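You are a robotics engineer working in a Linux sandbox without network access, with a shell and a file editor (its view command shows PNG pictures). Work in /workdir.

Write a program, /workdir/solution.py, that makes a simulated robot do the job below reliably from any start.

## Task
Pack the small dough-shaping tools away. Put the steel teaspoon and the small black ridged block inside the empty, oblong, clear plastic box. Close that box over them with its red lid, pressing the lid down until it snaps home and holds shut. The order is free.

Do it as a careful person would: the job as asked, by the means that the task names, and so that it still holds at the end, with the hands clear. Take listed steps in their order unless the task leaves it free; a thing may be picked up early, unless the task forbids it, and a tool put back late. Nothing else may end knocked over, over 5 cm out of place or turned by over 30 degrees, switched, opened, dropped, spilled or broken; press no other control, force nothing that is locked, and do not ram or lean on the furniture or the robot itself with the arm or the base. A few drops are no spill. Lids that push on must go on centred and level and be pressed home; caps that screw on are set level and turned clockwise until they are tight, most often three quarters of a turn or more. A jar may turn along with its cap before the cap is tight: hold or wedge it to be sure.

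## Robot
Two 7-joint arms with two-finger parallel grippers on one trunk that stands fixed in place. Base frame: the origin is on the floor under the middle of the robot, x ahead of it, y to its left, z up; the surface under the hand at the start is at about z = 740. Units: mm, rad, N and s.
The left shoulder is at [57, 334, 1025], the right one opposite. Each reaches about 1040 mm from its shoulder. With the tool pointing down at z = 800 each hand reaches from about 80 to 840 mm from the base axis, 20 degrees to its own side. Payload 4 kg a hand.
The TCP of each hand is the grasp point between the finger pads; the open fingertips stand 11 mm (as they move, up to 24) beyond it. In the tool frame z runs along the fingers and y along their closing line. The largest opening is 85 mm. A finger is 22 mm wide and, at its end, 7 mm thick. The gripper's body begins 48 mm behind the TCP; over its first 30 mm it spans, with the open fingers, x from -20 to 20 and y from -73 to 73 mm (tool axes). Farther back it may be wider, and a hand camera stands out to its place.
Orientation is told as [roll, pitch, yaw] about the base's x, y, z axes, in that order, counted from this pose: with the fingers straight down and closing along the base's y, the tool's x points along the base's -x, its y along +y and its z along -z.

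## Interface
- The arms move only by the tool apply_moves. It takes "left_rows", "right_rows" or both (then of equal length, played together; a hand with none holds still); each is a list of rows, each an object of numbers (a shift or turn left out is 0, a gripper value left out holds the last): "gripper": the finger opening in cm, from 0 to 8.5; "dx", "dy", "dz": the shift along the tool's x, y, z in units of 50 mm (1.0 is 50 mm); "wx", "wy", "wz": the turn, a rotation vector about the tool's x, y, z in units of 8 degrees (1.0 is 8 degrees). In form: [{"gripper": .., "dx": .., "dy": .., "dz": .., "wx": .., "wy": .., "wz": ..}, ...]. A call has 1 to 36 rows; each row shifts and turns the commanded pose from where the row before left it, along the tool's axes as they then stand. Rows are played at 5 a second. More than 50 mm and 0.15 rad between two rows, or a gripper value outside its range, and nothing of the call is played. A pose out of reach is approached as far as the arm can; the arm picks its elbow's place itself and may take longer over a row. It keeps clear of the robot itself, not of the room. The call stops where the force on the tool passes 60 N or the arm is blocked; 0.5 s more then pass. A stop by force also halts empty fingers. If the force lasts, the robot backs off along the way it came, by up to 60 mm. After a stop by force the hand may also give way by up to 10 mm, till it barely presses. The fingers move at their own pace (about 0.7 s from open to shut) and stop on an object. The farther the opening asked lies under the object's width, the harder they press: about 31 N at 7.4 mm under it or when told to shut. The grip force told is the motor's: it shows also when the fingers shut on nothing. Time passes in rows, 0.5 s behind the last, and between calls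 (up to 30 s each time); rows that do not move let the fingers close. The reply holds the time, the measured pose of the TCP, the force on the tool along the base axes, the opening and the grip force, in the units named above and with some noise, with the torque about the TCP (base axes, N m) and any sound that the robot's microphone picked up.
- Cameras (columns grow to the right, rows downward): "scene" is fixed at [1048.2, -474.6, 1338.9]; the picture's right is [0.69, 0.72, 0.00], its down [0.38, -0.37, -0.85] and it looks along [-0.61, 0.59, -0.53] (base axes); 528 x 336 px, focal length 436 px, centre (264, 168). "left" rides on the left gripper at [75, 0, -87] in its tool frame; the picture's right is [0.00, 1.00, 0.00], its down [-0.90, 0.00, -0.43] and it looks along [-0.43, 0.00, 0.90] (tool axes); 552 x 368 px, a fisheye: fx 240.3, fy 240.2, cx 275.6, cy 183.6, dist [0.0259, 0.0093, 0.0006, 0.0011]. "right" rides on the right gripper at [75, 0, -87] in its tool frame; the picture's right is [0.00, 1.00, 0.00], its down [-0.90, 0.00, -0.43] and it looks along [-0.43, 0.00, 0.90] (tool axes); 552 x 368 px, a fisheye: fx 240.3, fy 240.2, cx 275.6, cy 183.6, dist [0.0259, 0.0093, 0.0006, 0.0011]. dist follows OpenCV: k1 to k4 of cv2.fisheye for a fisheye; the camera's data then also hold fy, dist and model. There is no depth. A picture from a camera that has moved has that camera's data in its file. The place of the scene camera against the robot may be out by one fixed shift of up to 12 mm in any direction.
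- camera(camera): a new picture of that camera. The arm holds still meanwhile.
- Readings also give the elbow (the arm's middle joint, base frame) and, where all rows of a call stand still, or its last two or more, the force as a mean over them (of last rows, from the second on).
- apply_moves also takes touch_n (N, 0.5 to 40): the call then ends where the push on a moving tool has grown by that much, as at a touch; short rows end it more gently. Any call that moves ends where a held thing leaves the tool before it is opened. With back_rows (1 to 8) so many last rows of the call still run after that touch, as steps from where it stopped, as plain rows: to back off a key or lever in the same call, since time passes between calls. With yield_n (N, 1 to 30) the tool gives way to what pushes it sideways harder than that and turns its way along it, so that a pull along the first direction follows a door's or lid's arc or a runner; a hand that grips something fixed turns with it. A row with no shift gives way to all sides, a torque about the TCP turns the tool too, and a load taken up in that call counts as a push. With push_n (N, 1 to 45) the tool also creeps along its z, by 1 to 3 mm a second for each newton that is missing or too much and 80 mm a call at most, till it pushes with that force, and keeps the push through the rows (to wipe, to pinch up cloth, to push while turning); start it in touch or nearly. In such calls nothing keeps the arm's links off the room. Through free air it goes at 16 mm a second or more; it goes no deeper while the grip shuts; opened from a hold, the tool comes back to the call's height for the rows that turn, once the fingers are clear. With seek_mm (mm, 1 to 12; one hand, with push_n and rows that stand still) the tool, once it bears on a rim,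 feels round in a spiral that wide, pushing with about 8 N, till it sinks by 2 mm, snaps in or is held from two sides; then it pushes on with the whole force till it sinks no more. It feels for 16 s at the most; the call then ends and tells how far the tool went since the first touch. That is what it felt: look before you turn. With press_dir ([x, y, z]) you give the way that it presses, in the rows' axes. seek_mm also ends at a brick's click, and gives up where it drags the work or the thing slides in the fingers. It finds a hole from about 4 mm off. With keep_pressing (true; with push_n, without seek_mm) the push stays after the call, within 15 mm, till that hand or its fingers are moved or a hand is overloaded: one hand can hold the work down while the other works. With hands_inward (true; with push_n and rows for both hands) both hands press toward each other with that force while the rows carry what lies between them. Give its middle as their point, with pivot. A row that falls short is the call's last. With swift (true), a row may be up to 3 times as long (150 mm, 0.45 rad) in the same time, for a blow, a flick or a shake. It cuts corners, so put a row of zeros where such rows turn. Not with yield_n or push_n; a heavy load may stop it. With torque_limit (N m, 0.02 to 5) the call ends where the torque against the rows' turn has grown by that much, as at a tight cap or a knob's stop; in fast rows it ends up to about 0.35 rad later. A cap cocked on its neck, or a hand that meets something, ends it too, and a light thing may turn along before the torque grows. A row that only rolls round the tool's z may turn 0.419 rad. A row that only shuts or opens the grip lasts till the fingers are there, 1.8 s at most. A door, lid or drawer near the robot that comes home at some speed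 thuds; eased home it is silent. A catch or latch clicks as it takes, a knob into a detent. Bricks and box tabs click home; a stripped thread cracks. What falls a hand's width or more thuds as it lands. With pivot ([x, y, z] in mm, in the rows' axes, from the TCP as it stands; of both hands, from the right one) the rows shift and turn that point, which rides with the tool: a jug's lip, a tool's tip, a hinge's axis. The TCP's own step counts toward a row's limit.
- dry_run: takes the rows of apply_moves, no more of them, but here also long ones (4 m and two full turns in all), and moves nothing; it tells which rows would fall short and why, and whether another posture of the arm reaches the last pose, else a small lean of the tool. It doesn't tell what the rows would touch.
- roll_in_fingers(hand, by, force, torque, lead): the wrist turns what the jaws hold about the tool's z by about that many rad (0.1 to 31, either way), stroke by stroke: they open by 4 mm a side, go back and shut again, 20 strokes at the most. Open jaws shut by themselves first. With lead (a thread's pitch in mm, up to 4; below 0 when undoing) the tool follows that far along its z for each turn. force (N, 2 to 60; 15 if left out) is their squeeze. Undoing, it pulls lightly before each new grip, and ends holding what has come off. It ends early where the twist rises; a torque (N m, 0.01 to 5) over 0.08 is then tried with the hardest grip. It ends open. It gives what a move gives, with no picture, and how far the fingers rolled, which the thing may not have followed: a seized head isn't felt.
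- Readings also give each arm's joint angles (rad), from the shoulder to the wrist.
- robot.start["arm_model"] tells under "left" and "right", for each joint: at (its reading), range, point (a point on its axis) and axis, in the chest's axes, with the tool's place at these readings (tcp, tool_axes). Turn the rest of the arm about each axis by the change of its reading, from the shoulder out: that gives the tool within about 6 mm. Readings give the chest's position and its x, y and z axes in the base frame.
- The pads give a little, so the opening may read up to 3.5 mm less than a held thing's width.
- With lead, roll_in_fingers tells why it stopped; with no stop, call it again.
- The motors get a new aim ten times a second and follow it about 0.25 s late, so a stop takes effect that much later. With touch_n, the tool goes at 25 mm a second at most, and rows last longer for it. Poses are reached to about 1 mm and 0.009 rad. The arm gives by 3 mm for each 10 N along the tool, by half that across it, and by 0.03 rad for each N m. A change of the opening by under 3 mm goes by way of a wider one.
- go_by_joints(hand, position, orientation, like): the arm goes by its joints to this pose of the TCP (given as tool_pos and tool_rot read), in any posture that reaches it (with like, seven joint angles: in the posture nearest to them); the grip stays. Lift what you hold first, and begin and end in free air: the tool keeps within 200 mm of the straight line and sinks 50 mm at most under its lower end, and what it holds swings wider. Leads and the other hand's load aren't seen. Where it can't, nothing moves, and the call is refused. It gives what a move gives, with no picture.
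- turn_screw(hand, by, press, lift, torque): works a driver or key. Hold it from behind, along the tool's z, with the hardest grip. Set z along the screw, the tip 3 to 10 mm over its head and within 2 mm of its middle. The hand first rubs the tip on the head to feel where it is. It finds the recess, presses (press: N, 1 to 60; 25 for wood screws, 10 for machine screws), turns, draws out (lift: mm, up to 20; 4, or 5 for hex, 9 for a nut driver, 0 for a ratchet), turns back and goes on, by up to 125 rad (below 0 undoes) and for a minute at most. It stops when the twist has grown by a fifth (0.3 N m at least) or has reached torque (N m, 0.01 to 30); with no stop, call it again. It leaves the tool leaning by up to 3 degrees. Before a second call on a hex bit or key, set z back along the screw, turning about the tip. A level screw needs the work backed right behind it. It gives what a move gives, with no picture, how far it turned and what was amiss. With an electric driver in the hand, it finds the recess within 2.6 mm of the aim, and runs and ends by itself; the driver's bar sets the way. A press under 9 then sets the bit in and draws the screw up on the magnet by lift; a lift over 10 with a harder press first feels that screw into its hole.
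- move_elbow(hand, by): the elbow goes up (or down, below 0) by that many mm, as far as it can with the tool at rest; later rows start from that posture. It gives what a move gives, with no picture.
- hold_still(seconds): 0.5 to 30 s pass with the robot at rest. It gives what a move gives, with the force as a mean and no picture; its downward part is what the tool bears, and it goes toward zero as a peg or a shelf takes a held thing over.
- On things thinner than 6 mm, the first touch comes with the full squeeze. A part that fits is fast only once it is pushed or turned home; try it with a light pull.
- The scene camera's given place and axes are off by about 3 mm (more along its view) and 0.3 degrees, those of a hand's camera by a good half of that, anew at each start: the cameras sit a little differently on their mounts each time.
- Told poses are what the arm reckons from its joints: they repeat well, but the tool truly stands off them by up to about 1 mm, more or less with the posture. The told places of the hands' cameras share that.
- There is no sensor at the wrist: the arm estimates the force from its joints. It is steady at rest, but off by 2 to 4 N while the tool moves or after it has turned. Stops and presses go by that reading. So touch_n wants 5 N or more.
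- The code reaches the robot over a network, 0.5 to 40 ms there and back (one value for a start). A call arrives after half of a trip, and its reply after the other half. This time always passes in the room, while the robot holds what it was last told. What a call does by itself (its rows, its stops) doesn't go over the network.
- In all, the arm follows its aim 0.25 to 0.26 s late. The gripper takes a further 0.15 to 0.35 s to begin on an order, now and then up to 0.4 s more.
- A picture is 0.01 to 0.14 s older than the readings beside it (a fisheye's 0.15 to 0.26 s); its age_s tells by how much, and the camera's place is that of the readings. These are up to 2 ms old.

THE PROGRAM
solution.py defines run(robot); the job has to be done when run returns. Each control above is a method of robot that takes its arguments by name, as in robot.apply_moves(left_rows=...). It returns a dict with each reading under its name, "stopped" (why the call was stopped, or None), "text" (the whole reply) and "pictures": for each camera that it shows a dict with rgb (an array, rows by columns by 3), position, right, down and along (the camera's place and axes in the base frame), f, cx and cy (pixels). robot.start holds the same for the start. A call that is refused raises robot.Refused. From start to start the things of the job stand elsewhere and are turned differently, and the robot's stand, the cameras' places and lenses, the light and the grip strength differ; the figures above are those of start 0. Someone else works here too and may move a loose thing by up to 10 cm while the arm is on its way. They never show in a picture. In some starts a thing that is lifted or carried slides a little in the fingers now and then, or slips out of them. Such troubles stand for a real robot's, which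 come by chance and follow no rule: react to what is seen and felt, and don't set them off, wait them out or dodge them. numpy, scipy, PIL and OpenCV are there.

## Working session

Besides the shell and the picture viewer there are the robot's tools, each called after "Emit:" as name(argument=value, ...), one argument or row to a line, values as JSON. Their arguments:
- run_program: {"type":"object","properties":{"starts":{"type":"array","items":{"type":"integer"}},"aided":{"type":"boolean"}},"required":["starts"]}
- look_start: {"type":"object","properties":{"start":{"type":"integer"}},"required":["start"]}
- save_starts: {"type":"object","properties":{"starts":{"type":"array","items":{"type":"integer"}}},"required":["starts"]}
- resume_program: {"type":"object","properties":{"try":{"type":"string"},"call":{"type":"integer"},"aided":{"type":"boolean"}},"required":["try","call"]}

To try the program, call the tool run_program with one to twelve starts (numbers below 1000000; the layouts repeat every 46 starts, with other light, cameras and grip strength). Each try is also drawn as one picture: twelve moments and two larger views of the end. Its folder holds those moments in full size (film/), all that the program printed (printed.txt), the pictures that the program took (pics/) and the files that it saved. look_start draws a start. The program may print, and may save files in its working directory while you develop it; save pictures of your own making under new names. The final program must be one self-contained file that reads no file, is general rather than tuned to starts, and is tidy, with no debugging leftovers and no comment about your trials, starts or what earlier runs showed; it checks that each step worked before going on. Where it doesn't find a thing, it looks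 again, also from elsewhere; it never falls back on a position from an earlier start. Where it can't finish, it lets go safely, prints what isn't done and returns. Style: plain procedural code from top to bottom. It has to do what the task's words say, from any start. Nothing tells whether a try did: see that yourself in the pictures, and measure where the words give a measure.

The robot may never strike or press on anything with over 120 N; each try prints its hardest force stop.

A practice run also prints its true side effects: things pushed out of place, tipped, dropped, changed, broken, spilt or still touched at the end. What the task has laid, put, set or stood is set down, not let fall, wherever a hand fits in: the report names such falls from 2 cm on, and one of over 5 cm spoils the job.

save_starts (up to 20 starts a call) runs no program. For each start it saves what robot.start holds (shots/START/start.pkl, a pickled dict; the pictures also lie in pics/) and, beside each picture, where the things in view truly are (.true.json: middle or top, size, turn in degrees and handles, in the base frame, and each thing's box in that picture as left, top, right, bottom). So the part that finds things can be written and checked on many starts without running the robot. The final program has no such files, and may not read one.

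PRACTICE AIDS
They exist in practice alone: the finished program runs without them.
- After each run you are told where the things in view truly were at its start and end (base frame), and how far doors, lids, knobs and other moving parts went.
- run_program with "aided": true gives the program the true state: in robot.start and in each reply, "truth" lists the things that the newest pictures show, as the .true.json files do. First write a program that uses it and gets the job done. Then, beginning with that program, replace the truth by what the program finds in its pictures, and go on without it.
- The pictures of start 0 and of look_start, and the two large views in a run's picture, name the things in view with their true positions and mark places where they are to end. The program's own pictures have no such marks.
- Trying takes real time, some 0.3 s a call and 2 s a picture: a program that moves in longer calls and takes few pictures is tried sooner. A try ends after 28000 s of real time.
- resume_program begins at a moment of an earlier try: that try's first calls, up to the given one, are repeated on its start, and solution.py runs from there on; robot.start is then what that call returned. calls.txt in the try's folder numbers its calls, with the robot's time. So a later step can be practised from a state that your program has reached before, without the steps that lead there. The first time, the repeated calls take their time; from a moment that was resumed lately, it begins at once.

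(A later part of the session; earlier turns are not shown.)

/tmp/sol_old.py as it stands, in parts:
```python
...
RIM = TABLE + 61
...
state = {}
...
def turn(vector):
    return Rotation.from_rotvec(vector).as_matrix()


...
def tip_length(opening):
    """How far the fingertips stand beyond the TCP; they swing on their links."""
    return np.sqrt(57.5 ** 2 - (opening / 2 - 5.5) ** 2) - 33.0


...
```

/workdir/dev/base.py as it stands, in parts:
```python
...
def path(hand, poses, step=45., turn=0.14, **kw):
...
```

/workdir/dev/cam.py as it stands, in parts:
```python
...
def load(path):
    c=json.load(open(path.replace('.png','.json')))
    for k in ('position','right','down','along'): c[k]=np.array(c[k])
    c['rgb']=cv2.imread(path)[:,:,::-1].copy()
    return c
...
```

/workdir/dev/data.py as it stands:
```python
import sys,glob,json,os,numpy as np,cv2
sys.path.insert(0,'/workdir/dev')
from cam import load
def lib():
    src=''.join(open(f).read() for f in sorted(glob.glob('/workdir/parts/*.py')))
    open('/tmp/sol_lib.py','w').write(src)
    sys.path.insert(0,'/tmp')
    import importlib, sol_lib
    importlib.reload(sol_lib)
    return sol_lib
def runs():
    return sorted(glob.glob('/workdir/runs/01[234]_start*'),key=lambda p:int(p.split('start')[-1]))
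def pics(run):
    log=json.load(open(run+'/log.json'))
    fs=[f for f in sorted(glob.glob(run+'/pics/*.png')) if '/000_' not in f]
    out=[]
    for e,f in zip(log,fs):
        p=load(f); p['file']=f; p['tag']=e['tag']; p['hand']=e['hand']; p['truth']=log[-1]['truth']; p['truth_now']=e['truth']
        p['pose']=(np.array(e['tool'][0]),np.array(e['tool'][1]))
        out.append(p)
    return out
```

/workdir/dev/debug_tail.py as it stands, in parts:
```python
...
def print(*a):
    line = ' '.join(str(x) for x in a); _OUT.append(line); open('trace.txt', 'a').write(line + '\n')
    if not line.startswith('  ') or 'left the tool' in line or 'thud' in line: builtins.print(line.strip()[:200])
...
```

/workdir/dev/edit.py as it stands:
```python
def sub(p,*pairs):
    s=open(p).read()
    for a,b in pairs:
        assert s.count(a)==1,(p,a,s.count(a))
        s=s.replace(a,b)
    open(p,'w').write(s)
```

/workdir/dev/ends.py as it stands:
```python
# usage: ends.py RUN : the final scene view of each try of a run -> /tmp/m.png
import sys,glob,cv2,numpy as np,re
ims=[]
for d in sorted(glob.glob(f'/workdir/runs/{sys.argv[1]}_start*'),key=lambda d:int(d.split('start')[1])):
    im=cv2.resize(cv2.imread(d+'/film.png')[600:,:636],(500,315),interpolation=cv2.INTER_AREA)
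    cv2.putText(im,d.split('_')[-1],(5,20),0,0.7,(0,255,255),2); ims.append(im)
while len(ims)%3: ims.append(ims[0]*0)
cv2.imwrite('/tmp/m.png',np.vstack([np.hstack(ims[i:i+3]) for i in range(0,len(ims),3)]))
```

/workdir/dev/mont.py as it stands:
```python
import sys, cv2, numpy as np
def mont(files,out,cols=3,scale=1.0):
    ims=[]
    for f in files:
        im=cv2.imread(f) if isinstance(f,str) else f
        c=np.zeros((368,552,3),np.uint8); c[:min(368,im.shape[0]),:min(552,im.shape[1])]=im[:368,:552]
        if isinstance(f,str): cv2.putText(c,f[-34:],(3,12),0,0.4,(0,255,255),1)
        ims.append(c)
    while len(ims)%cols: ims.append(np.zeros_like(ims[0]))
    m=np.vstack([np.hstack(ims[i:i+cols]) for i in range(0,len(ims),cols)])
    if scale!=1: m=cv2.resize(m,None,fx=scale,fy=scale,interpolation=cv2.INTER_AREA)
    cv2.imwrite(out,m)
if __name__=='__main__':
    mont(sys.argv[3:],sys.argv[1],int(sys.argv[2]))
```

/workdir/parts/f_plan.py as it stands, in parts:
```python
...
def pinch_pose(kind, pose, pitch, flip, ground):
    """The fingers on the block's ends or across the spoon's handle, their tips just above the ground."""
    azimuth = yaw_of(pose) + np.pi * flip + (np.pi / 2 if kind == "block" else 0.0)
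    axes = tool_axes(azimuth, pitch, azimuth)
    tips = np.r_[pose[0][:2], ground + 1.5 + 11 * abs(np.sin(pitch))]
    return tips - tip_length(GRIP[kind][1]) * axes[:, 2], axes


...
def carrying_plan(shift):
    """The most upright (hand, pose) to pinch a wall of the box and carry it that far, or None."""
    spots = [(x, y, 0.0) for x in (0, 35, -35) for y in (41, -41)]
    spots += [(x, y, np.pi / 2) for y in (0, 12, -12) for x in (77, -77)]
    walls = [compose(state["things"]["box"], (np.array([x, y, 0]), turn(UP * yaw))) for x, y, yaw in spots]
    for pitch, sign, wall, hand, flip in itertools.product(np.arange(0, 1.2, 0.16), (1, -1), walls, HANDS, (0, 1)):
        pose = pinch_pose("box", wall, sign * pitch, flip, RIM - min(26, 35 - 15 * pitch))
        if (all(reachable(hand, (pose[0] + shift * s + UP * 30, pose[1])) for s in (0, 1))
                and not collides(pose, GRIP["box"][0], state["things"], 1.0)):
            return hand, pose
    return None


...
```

View /workdir/runs/071_start175/film.png

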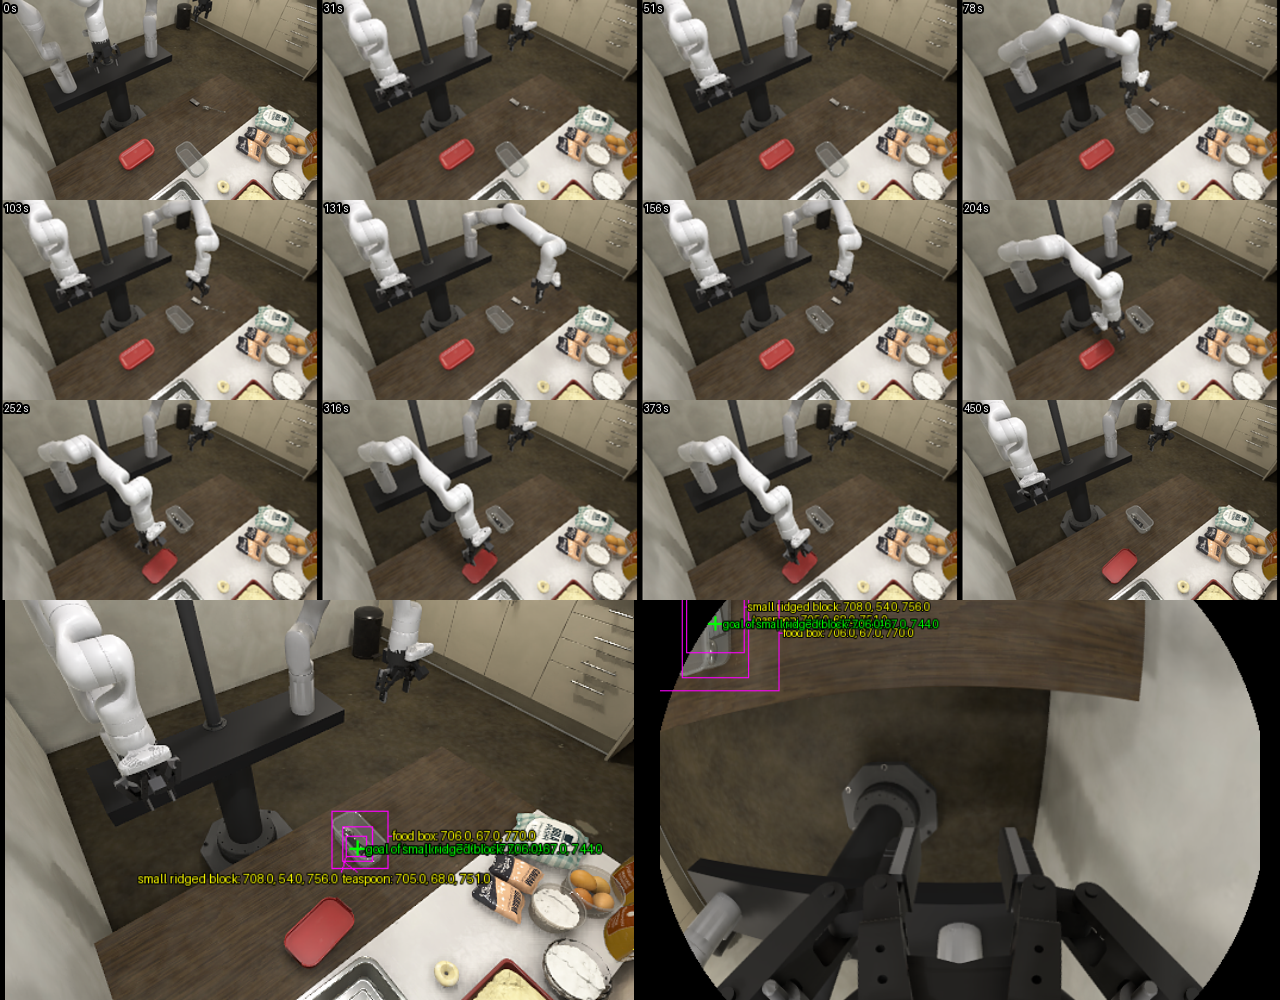

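```bash
cd /workdir && python dev/mont.py /tmp/m.png 3 runs/071_start175/pics/{125,138,144,147,149,156}_right.png runs/071_start171/pics/{023,029,043}_left.png; sed -n 105,135p runs/071_start175/calls.txt
```

```text
105 206.4 s apply_moves
106 208.3 s apply_moves
107 210.5 s apply_moves
108 211.8 s apply_moves
109 212.9 s apply_moves
110 214.7 s apply_moves
111 214.7 s camera
112 216.1 s apply_moves
113 219.1 s apply_moves
114 220.5 s apply_moves
115 222.8 s apply_moves
116 223.9 s apply_moves
117 223.9 s camera
118 226.3 s apply_moves
119 226.3 s camera
120 228.6 s apply_moves
121 228.6 s camera
122 231.5 s apply_moves
123 234.6 s apply_moves
124 234.6 s camera
125 238.3 s apply_moves
126 242.0 s apply_moves
127 242.1 s camera
128 243.9 s apply_moves
129 246.0 s apply_moves
130 247.1 s apply_moves
131 249.2 s apply_moves
132 250.7 s apply_moves
133 252.2 s apply_moves
134 253.7 s apply_moves
135 253.7 s camera
```

View /tmp/m.png

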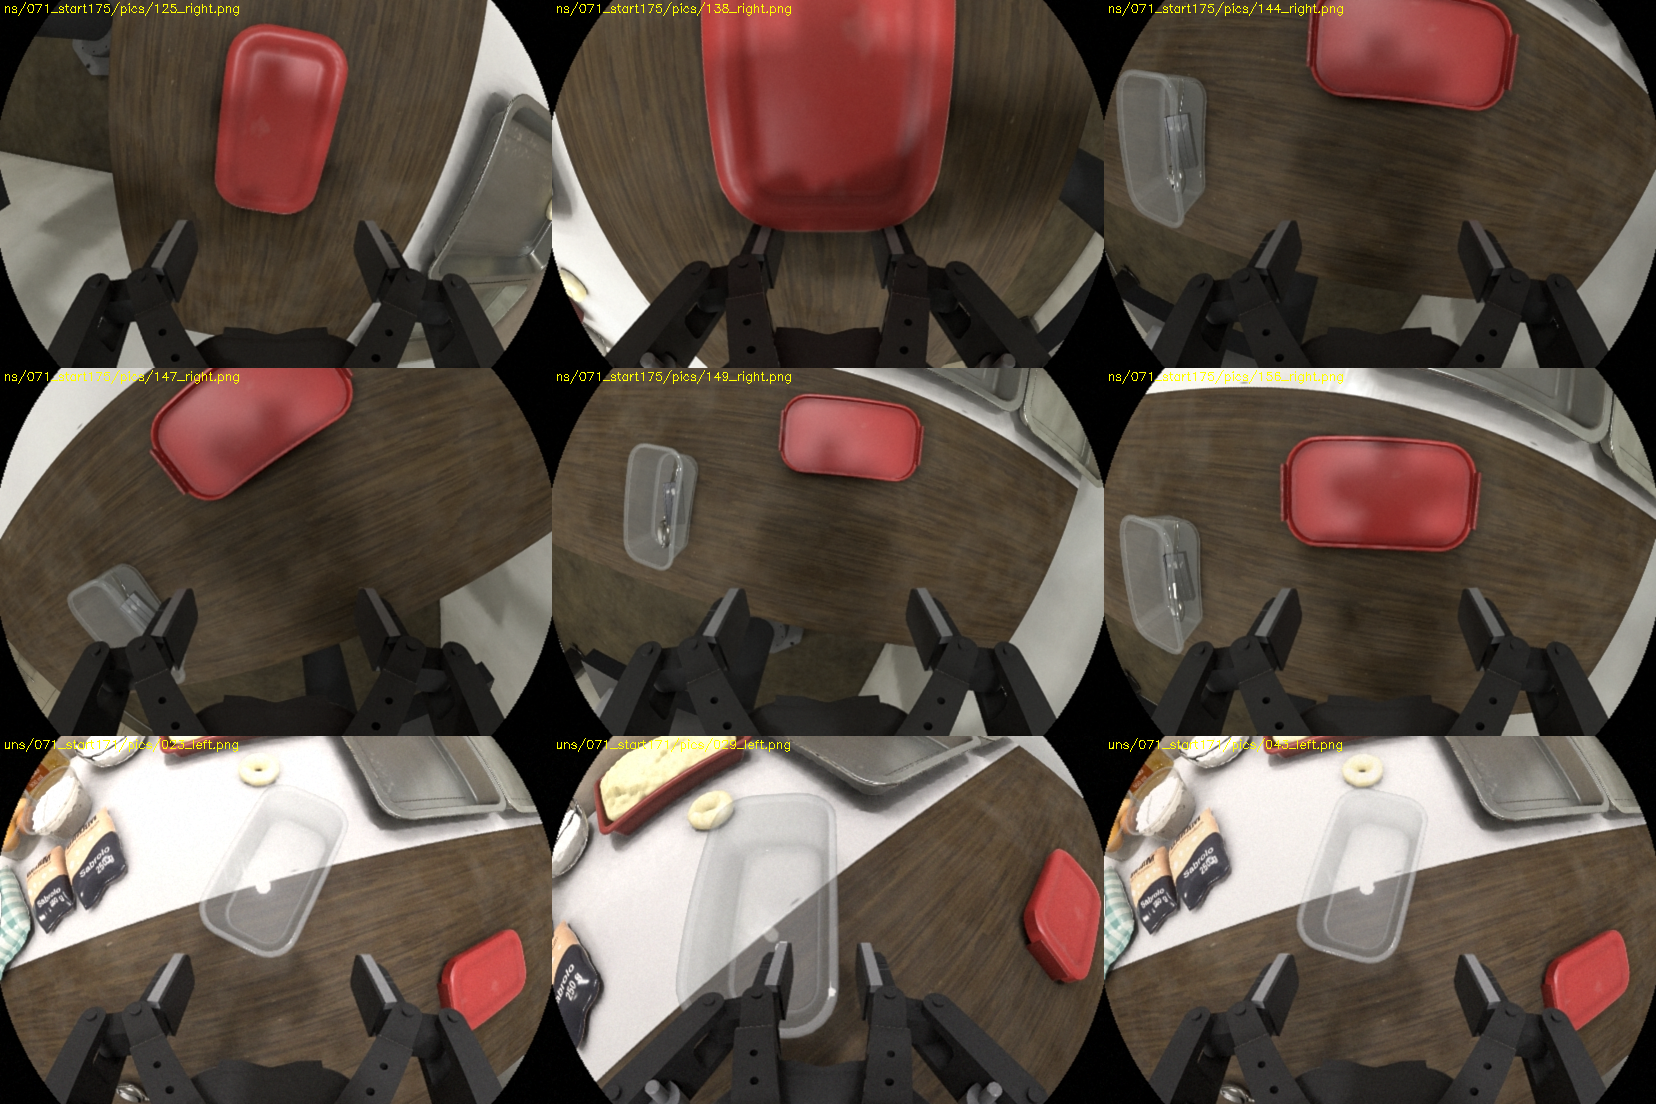

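```bash
cd /workdir; cp -r parts parts_bak_070; cat parts/*.py > /tmp/sol_old.py; cat > /tmp/e.py <<'PY'
import sys; sys.path.insert(0,'/workdir/dev')
from edit import sub
sub('/workdir/parts/f_plan.py',
('''    """The most upright (hand, pose) to pinch a wall of the box and carry it that far, or None."""
    spots = [(x, y, 0.0) for x in (0, 35, -35) for y in (41, -41)]
''','''    """The most upright (hand, pose) to pinch a wall of the box where it is straight and carry it that far, or None."""
    spots = [(x, y, 0.0) for x in (0, 25, -25, 48, -48) for y in (41, -41)]
'''),
('''        pose = pinch_pose("box", wall, sign * pitch, flip, RIM - min(26, 35 - 15 * pitch))
''','''        position, axes = pinch_pose("box", wall, sign * pitch, flip, RIM)
        pose = position + axes[:, 2] * min(26 / np.cos(pitch), 32), axes
'''))
PY
python /tmp/e.py; cat > /tmp/t.py <<'PY'
import sys; sys.path.insert(0,'/workdir/dev')
from data import *
L=lib(); import sol_old as O; import pickle
np.set_printoptions(precision=1,suppress=True)
st=pickle.load(open(sorted(glob.glob('/workdir/shots/*/start.pkl'))[0],'rb'))
for M in (L,O): M.state['shoulder']={h:np.array(st['chest position'])+st['arm_model'][h]['point'][1] for h in M.HANDS}
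def info(M,box):
    M.state['things']={'box':box}
    r=M.carrying_plan(np.array([-200.,0,0]))
    if r is None: return 'None'
    p,R=r[1]; tip=p+M.tip_length(7)*R[:,2]; c=tip+R[:,2]*(M.RIM-tip[2])/R[2,2]; lean=np.arccos(-R[2,2])
    return '%s lean %2.0f depth %.0f cross %s'%(r[0][0],np.degrees(lean),M.RIM-tip[2],((c-box[0])@box[1])[:2].round())
for x,y,a in [(978,70,-42),(988,194,6),(914,150,1),(915,-37,-3),(899,42,-9),(891,-56,41),(865,-25,24),(803,85,-66),(751,-13,58),(807,56,59),(1030,70,-42),(1060,70,-42),(1010,0,0),(960,-56,41),(900,85,-66),(900,56,59),(880,95,90),(920,0,90)]:
    box=(np.array([x,y,801.]),L.turn(L.UP*np.radians(a)))
    print((x,y,a),'| old',info(O,box),'| new',info(L,box))
PY
python /tmp/t.py
```

```text
(978, 70, -42) | old l lean 46 depth 14 cross [-49. -41.] | new l lean 46 depth 13 cross [-38. -41.]
(988, 194, 6) | old l lean 37 depth 17 cross [-48.  41.] | new l lean 37 depth 18 cross [-42.  41.]
(914, 150, 1) | old l lean 28 depth 19 cross [-45.  41.] | new l lean 28 depth 19 cross [-22.  41.]
(915, -37, -3) | old r lean 28 depth 19 cross [-45. -41.] | new r lean 28 depth 19 cross [-45. -41.]
(899, 42, -9) | old l lean 28 depth 19 cross [-45.  41.] | new l lean 28 depth 19 cross [-45.  41.]
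(891, -56, 41) | old r lean 28 depth 19 cross [-45.  41.] | new r lean 28 depth 19 cross [-22.  41.]
(865, -25, 24) | old r lean 28 depth 19 cross [-10.  41.] | new r lean 28 depth 19 cross [-22.  41.]
(803, 85, -66) | old l lean  9 depth 23 cross [-39. -41.] | new l lean  9 depth 23 cross [-24. -41.]
(751, -13, 58) | old r lean  0 depth 24 cross [-35.  41.] | new r lean  0 depth 24 cross [-48.  41.]
(807, 56, 59) | old r lean 18 depth 21 cross [-42.  41.] | new r lean 18 depth 21 cross [-46.  41.]
(1030, 70, -42) | old None | new l lean 64 depth 3 cross [-24. -41.]
(1060, 70, -42) | old None | new None
(1010, 0, 0) | old l lean 55 depth 10 cross [-49.  41.] | new l lean 55 depth 8 cross [-33.  41.]
(960, -56, 41) | old r lean 37 depth 17 cross [-48.  41.] | new r lean 46 depth 13 cross [-15.  41.]
(900, 85, -66) | old l lean 28 depth 19 cross [-77. -10.] | new l lean 28 depth 19 cross [-77.  -9.]
(900, 56, 59) | old l lean 28 depth 19 cross [-77.  22.] | new l lean 37 depth 18 cross [-77.  -6.]
(880, 95, 90) | old l lean 28 depth 19 cross [77. 10.] | new l lean 28 depth 19 cross [77. -3.]
(920, 0, 90) | old l lean 37 depth 17 cross [77. 13.] | new l lean 37 depth 18 cross [77.  6.]
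```

```bash
cd /workdir && cmp solution.py solution_final_070.py && echo same && python dev/ends.py 071 && python dev/inside.py 071 && wc -l parts/*
```

```text
same
   53 parts/a_head.py
   98 parts/b_geom.py
  133 parts/c_motion.py
  320 parts/d_vision.py
  137 parts/e_look.py
  288 parts/f_plan.py
  398 parts/g_task.py
 1427 total
```

View /tmp/m.png

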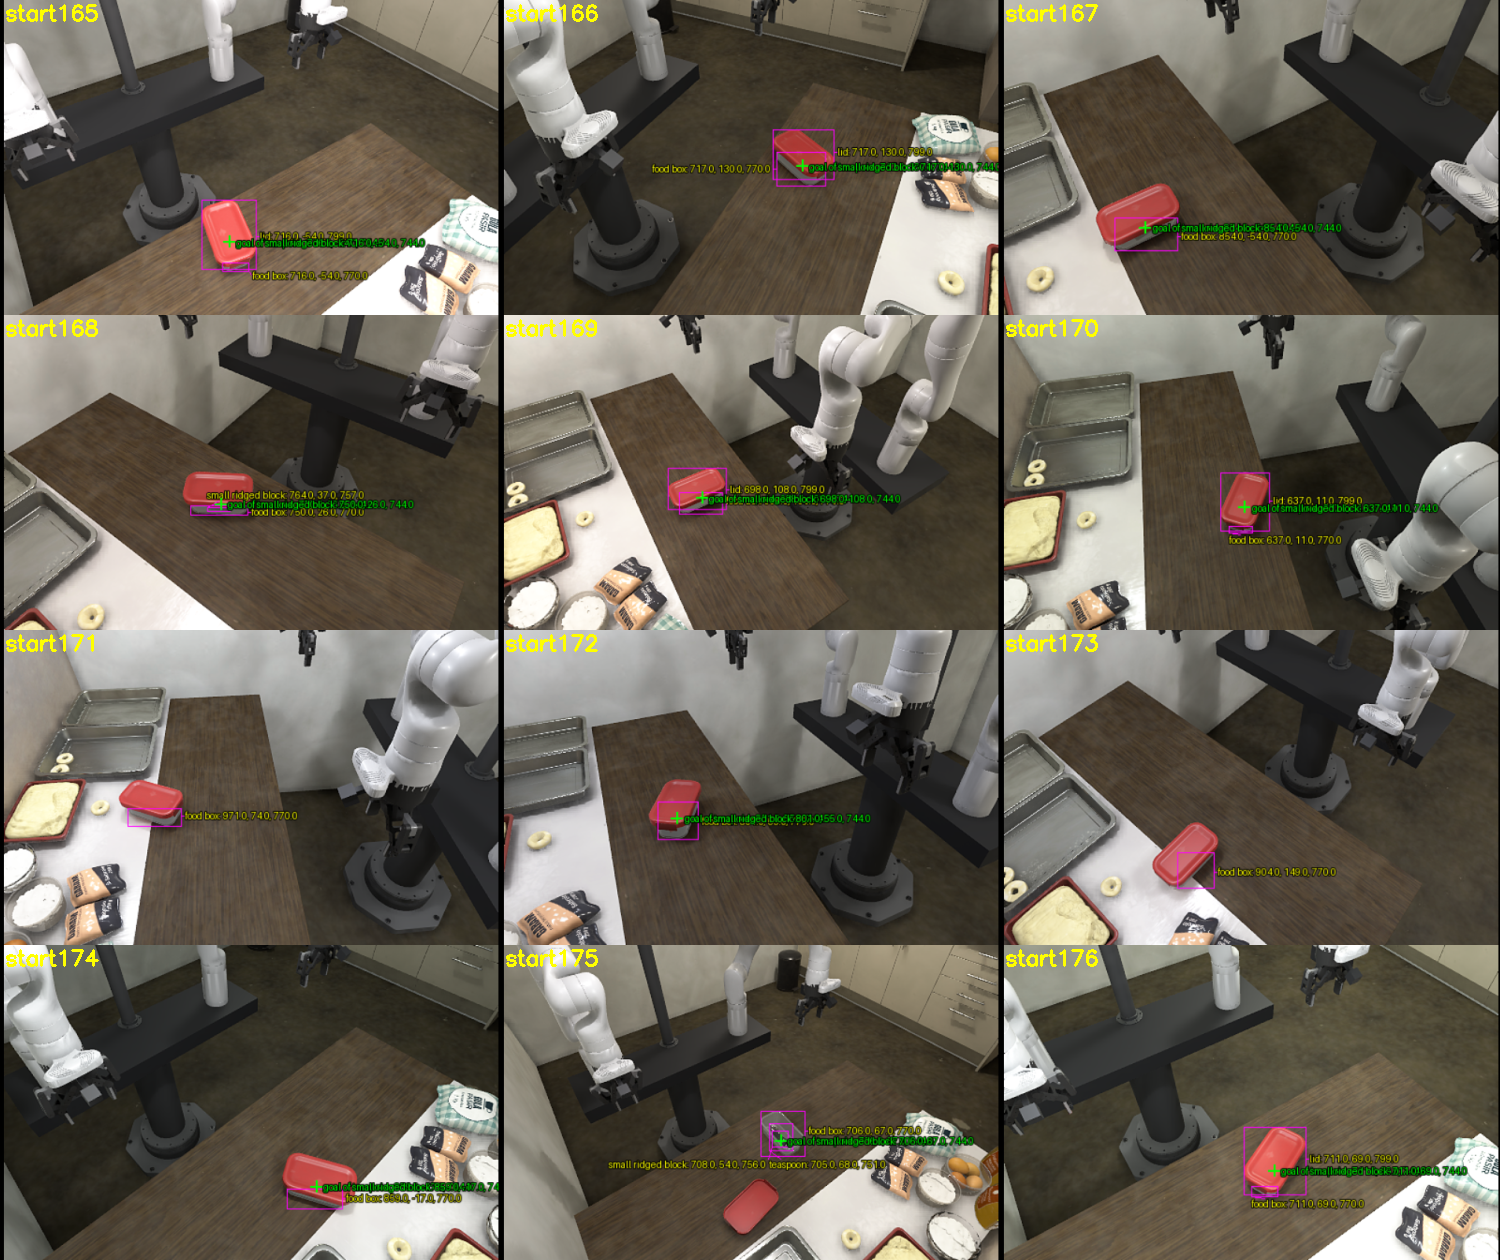

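View /tmp/m2.png

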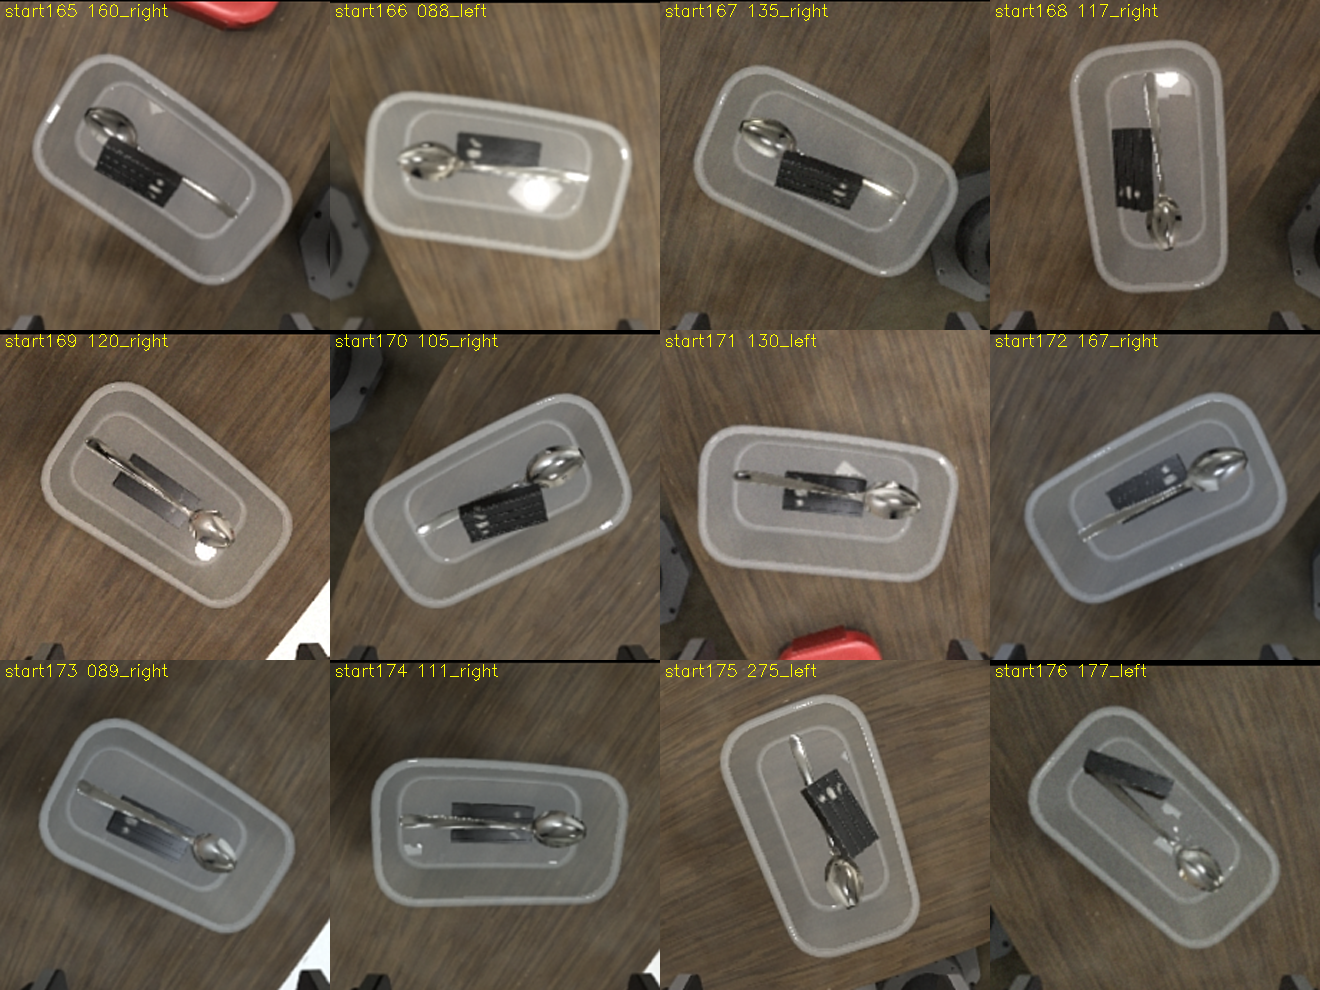

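```bash
cd /workdir && cat parts/a_head.py parts/b_geom.py parts/c_motion.py
```

```text
"""Pack the teaspoon and the ridged block into the clear box and snap its red lid shut.

The hand cameras find the things. What lies out of reach is drawn nearer under a fingertip; a box
that has left its place is slid back once it is shut. The lid is held by its tab, hooked over the
box's near end, swung level and pressed home. Every step is checked and, if need be, tried again.

Lengths are mm and angles rad, in the base frame. A pose is (position, rotation matrix).
"""
import functools
import itertools

import cv2
import numpy as np
from scipy import ndimage, optimize
from scipy.spatial.transform import Rotation

HANDS = ("left", "right")
TOOLS = ("block", "spoon")
UP = np.array([0.0, 0.0, 1.0])
TOOL_DOWN = np.diag([-1.0, 1.0, -1.0])
CAMERA_AT = np.array([75.0, 0.0, -87.0])
WRIST_TO_TCP = 309.5
REACH = 722.0  # shoulder to wrist, with the elbow still a little bent
OPEN = 85.0
REST = {"left": (480.0, 380.0, 1000.0), "right": (480.0, -330.0, 1000.0)}
EASY_POSTURE = [0.0, 0.5, 0.0, 1.4, 0.0, 1.3, 0.0]

TABLE = 740.0
FLOOR = TABLE + 4  # of the box
RIM = TABLE + 61
TRAVEL_Z = 860.0
AREA = ((420.0, 1120.0), (-480.0, 720.0))  # where things are looked for: x range, y range

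# Footprints (length, width, corner radius), tops, and the heights of the things' own frames.
SHAPE = {"block": (60, 28, 2), "spoon": (140, 29, 14), "lid": (170, 98, 27), "box": (161, 89, 23)}
TOP = {"block": TABLE + 13, "spoon": TABLE + 14, "lid": TABLE + 27, "box": RIM}
HEIGHT = {"block": TABLE + 7, "spoon": TABLE + 7, "lid": TABLE + 13, "box": RIM}
BULK = {"block": [((-31, -15, -7), (31, 15, 7))], "lid": [((-88, -50, -9), (86, 50, 9))],
        "spoon": [((-72, -4, -5), (24, 4, 7)), ((22, -15, -7), (72, 15, 5))]}
LEAST_LIKENESS = {"block": 0.76, "spoon": 0.62, "lid": 0.45, "box": 0.25}

# Openings on the way down to a thing, on it, and to let it go.
GRIP = {"block": (80.0, 60.0, 72.0), "spoon": (36.0, 6.0, 14.0), "box": (35.0, 7.0, 35.0), "lid": (60.0, 50.0, 60.0)}
PITCHES = (0.0, 0.17, -0.17, 0.35, -0.35)
LID_IN_HAND = np.array([93.9, 0.0, 9.3]), np.diag([1.0, -1.0, -1.0])  # held by its tab, in the tool frame

state = {}


class Setback(Exception):
    """A step did not work this time."""


# ---------------------------------------------------------------- geometry

def turn(vector):
    return Rotation.from_rotvec(vector).as_matrix()


def heading(angle):
    return np.array([np.cos(angle), np.sin(angle), 0.0])


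def wrap(angle):
    return (angle + np.pi) % (2 * np.pi) - np.pi


def yaw_of(pose):
    return np.arctan2(pose[1][1, 0], pose[1][0, 0])


def tool_axes(azimuth, lean=0.0, towards=0.0):
    """Fingers down with the camera on the side `azimuth`, then swung by `lean` to point `towards`."""
    return turn(np.cross(heading(towards), UP) * lean) @ turn(UP * (azimuth + np.pi)) @ TOOL_DOWN


def swing_and_azimuth(axes):
    """The inverse of tool_axes: the swing as a rotation vector, and the camera's azimuth."""
    normal = np.cross(-UP, axes[:, 2])
    size = np.linalg.norm(normal)
    swing = normal * np.arctan2(size, -axes[2, 2]) / max(size, 1e-9)
    camera_side = turn(-swing) @ axes[:, 0]
    return swing, np.arctan2(camera_side[1], camera_side[0])


def tip_length(opening):
    """How far the fingertips stand beyond the TCP; they swing on their links."""
    return np.sqrt(57.5 ** 2 - (opening / 2 - 5.5) ** 2) - 33.0


def gripper_blocks(opening):
    """The gripper as blocks (low corner, high corner) in the tool frame."""
    half, tip = opening / 2, tip_length(opening)
    side = [((-11, half, tip - 20), (11, half + 8, tip)),
            ((-12, half, tip - 45), (12, half + 15, tip - 20)),
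            ((-20, half, tip - 60), (20, half + 31, tip - 45)),
            ((-20, half, -78), (20, max(half + 31, 64), tip - 60))]
    mirrored = [((a[0], -b[1], a[2]), (b[0], -a[1], b[2])) for a, b in side]
    return side + mirrored + [((-20, -40, -78), (20, 40, -54)), ((-40, -45, -200), (40, 45, -70))]


def block_points(low, high, spacing):
    counts = [int(np.ceil((b - a) / spacing)) + 1 for a, b in zip(low, high)]
    return np.array(list(itertools.product(*map(np.linspace, low, high, counts))))


@functools.lru_cache
def gripper_points(opening):
    return np.concatenate([block_points(low, high, 6.0) for low, high in gripper_blocks(opening)])


def shoulder(hand):
    return state["shoulder"][hand]


def bearing(hand, point):
    offset = point - shoulder(hand)
    return np.arctan2(offset[1], offset[0])


def wrist(pose):
    return pose[0] - WRIST_TO_TCP * pose[1][:, 2]


def wrist_roll(hand, pose):
    """The roll of the hand against its arm: 0 with the camera facing away from the shoulder."""
    return wrap(swing_and_azimuth(pose[1])[1] - bearing(hand, wrist(pose)))


def reachable(hand, pose, spare=0.0):
    return (np.linalg.norm(wrist(pose) - shoulder(hand)) < REACH - spare
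            and abs(wrist_roll(hand, pose)) < 2.45)


def compose(pose, inner):
    return pose[0] + pose[1] @ inner[0], pose[1] @ inner[1]


def inverse(pose):
    return -pose[1].T @ pose[0], pose[1].T


def raised(pose, height):
    return pose[0] + UP * height, pose[1]


def apart(one, other):
    """How far two places of an oblong thing differ, its turn counted in."""
    return np.linalg.norm((one[0] - other[0])[:2]) + 25 * abs(wrap(2 * (yaw_of(one) - yaw_of(other))))


# ---------------------------------------------------------------- motion

def reading(hand, name):
    return np.array(state["reply"][f"{hand}_{name}"], float)


def measured(hand):
    axes = Rotation.from_euler("xyz", reading(hand, "tool_rot")).as_matrix() @ TOOL_DOWN
    return reading(hand, "tool_pos"), axes


def rows_between(start, end, step):
    spin = Rotation.from_matrix(start[1].T @ end[1]).as_rotvec()
    count = int(max(1, np.ceil(np.linalg.norm(end[0] - start[0]) / step),
                    np.ceil(np.linalg.norm(spin) / 0.14)))
    rows = []
    for i in range(count):
        shift = (start[1] @ turn(spin * i / count)).T @ (end[0] - start[0])
        values = np.r_[shift / 50, spin / np.radians(8)] / count
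        rows.append(dict(zip(("dx", "dy", "dz", "wx", "wy", "wz"), values.tolist())))
    return rows


def play(hand, rows, **options):
    """Play one call's rows. Returns why the hand stopped short, or None."""
    reply = state["reply"] = state["robot"].apply_moves(**{f"{hand}_rows": rows}, **options)
    state["snapped"] |= "snap" in reply["text"]
    why = reply["stopped"] or ("out of reach" if "out of reach" in reply["text"] else None)
    if why:
        state["aim"][hand] = measured(hand)
    return why


def follow(hand, poses, step=40.0, **options):
    """Move straight from pose to pose. Returns why the hand stopped short, or None."""
    stops = [state["aim"][hand]] + list(poses)
    rows = [row for a, b in zip(stops, stops[1:]) for row in rows_between(a, b, step)]
    state["aim"][hand] = stops[-1]
    for first in range(0, len(rows), 36):
        why = play(hand, rows[first:first + 36], **options)
        if why:
            return why
    return None


def move(hand, poses, step=40.0):
    """Move straight from pose to pose; a Setback if the hand doesn't get there."""
    why = follow(hand, poses, step)
    if why == "out of reach" and np.linalg.norm(state["aim"][hand][0] - poses[-1][0]) < 40:
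        why = follow(hand, poses[-1:], step)
    if why:
        raise Setback(f"the {hand} hand stopped short: {why}")


def touch_down(hand, pose, above, below=0.0):
    """Go down to a pose, the last stretch by feel. Returns how far above it the hand met something, or None."""
    move(hand, [raised(pose, above)], step=20.0)
    why = follow(hand, [raised(pose, -below)], step=4.0, touch_n=5)
    if why and "force" not in why:
        raise Setback(f"the {hand} hand stopped short: {why}")
    return measured(hand)[0][2] - pose[0][2] if why else None


def set_opening(hand, opening):
    if state["opening"][hand] != opening:
        state["opening"][hand] = None if play(hand, [{"gripper": opening / 10}]) else opening


def within_reach(hand, pose):
    """The pose, drawn level towards the shoulder as far as the arm needs."""
    offset = wrist(pose) - shoulder(hand)
    level = np.hypot(*offset[:2])
    excess = max(0.0, level - np.sqrt((REACH + 4) ** 2 - offset[2] ** 2))
    return pose[0] - excess * offset * [1, 1, 0] / level, pose[1]


def rise(hand):
    follow(hand, [raised(state["aim"][hand], 62)], step=15.0)


def go_over(hand, goal, height, step):
    """Go over the things to a pose, rolling the wrist the way round that its joint allows."""
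    start = state["aim"][hand]
    joints = reading(hand, "joint angles")
    roll = (joints[6] + joints[4] * np.cos(joints[5])) * (1 if hand == "right" else -1)
    swing_a, azimuth_a = swing_and_azimuth(start[1])
    expected = bearing(hand, wrist(start)) + roll
    azimuth_a = expected + wrap(azimuth_a - expected)
    swing_b = swing_and_azimuth(goal[1])[0]
    azimuth_b = bearing(hand, wrist(goal)) + wrist_roll(hand, goal)
    a, b = (p + UP * max(0.0, height - p[2]) for p in (start[0], goal[0]))
    count = 1 + int(max(np.linalg.norm(b - a) / step,
                        np.hypot(azimuth_b - azimuth_a, np.linalg.norm(swing_b - swing_a)) / 0.13))
    way = [within_reach(hand, (a + (b - a) * s,
                               turn(swing_a + (swing_b - swing_a) * s)
                               @ tool_axes(azimuth_a + (azimuth_b - azimuth_a) * s)))
           for s in np.linspace(0, 1, count + 1)]
    move(hand, way + [goal], step=step + 5)


def rest(hand):
    """Draw a hand back, and out of the shoulder's reversed posture, which shortens its reach."""
    pose = np.array(REST[hand]), tool_axes(0.0)
    go_over(hand, pose, TRAVEL_Z, 40.0)
    state["busy"].discard(hand)
    if reading(hand, "joint angles")[1] < 0:
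        state["reply"] = state["robot"].go_by_joints(hand=hand, position=list(REST[hand]),
                                                     orientation=[0.0, 0.0, np.pi], like=EASY_POSTURE)
        state["aim"][hand] = measured(hand)


def travel(hand, goal, height=TRAVEL_Z, step=40.0):
    """Bring a hand to a pose, with the other one out of its way."""
    for other in state["busy"] - {hand}:
        rest(other)
    state["busy"].add(hand)
    go_over(hand, goal, height, step)


def view_pose(hand, target, distance, azimuth, sight):
    """The most upright pose from which the camera sees the target along `sight` (tool axes), or None."""
    towards = bearing(hand, target)
    sight = np.array(sight) / np.linalg.norm(sight)
    for lean in np.radians(np.arange(0, 61, 3)):
        axes = tool_axes(azimuth, lean, towards)
        position = target - axes @ (sight * distance + CAMERA_AT)
        back = -axes @ sight
        pose = position + back * max(0.0, 850 - position[2]) / max(back[2], 0.5), axes
        if reachable(hand, pose) and pose[0][2] > 849:
            return pose
    return None
```

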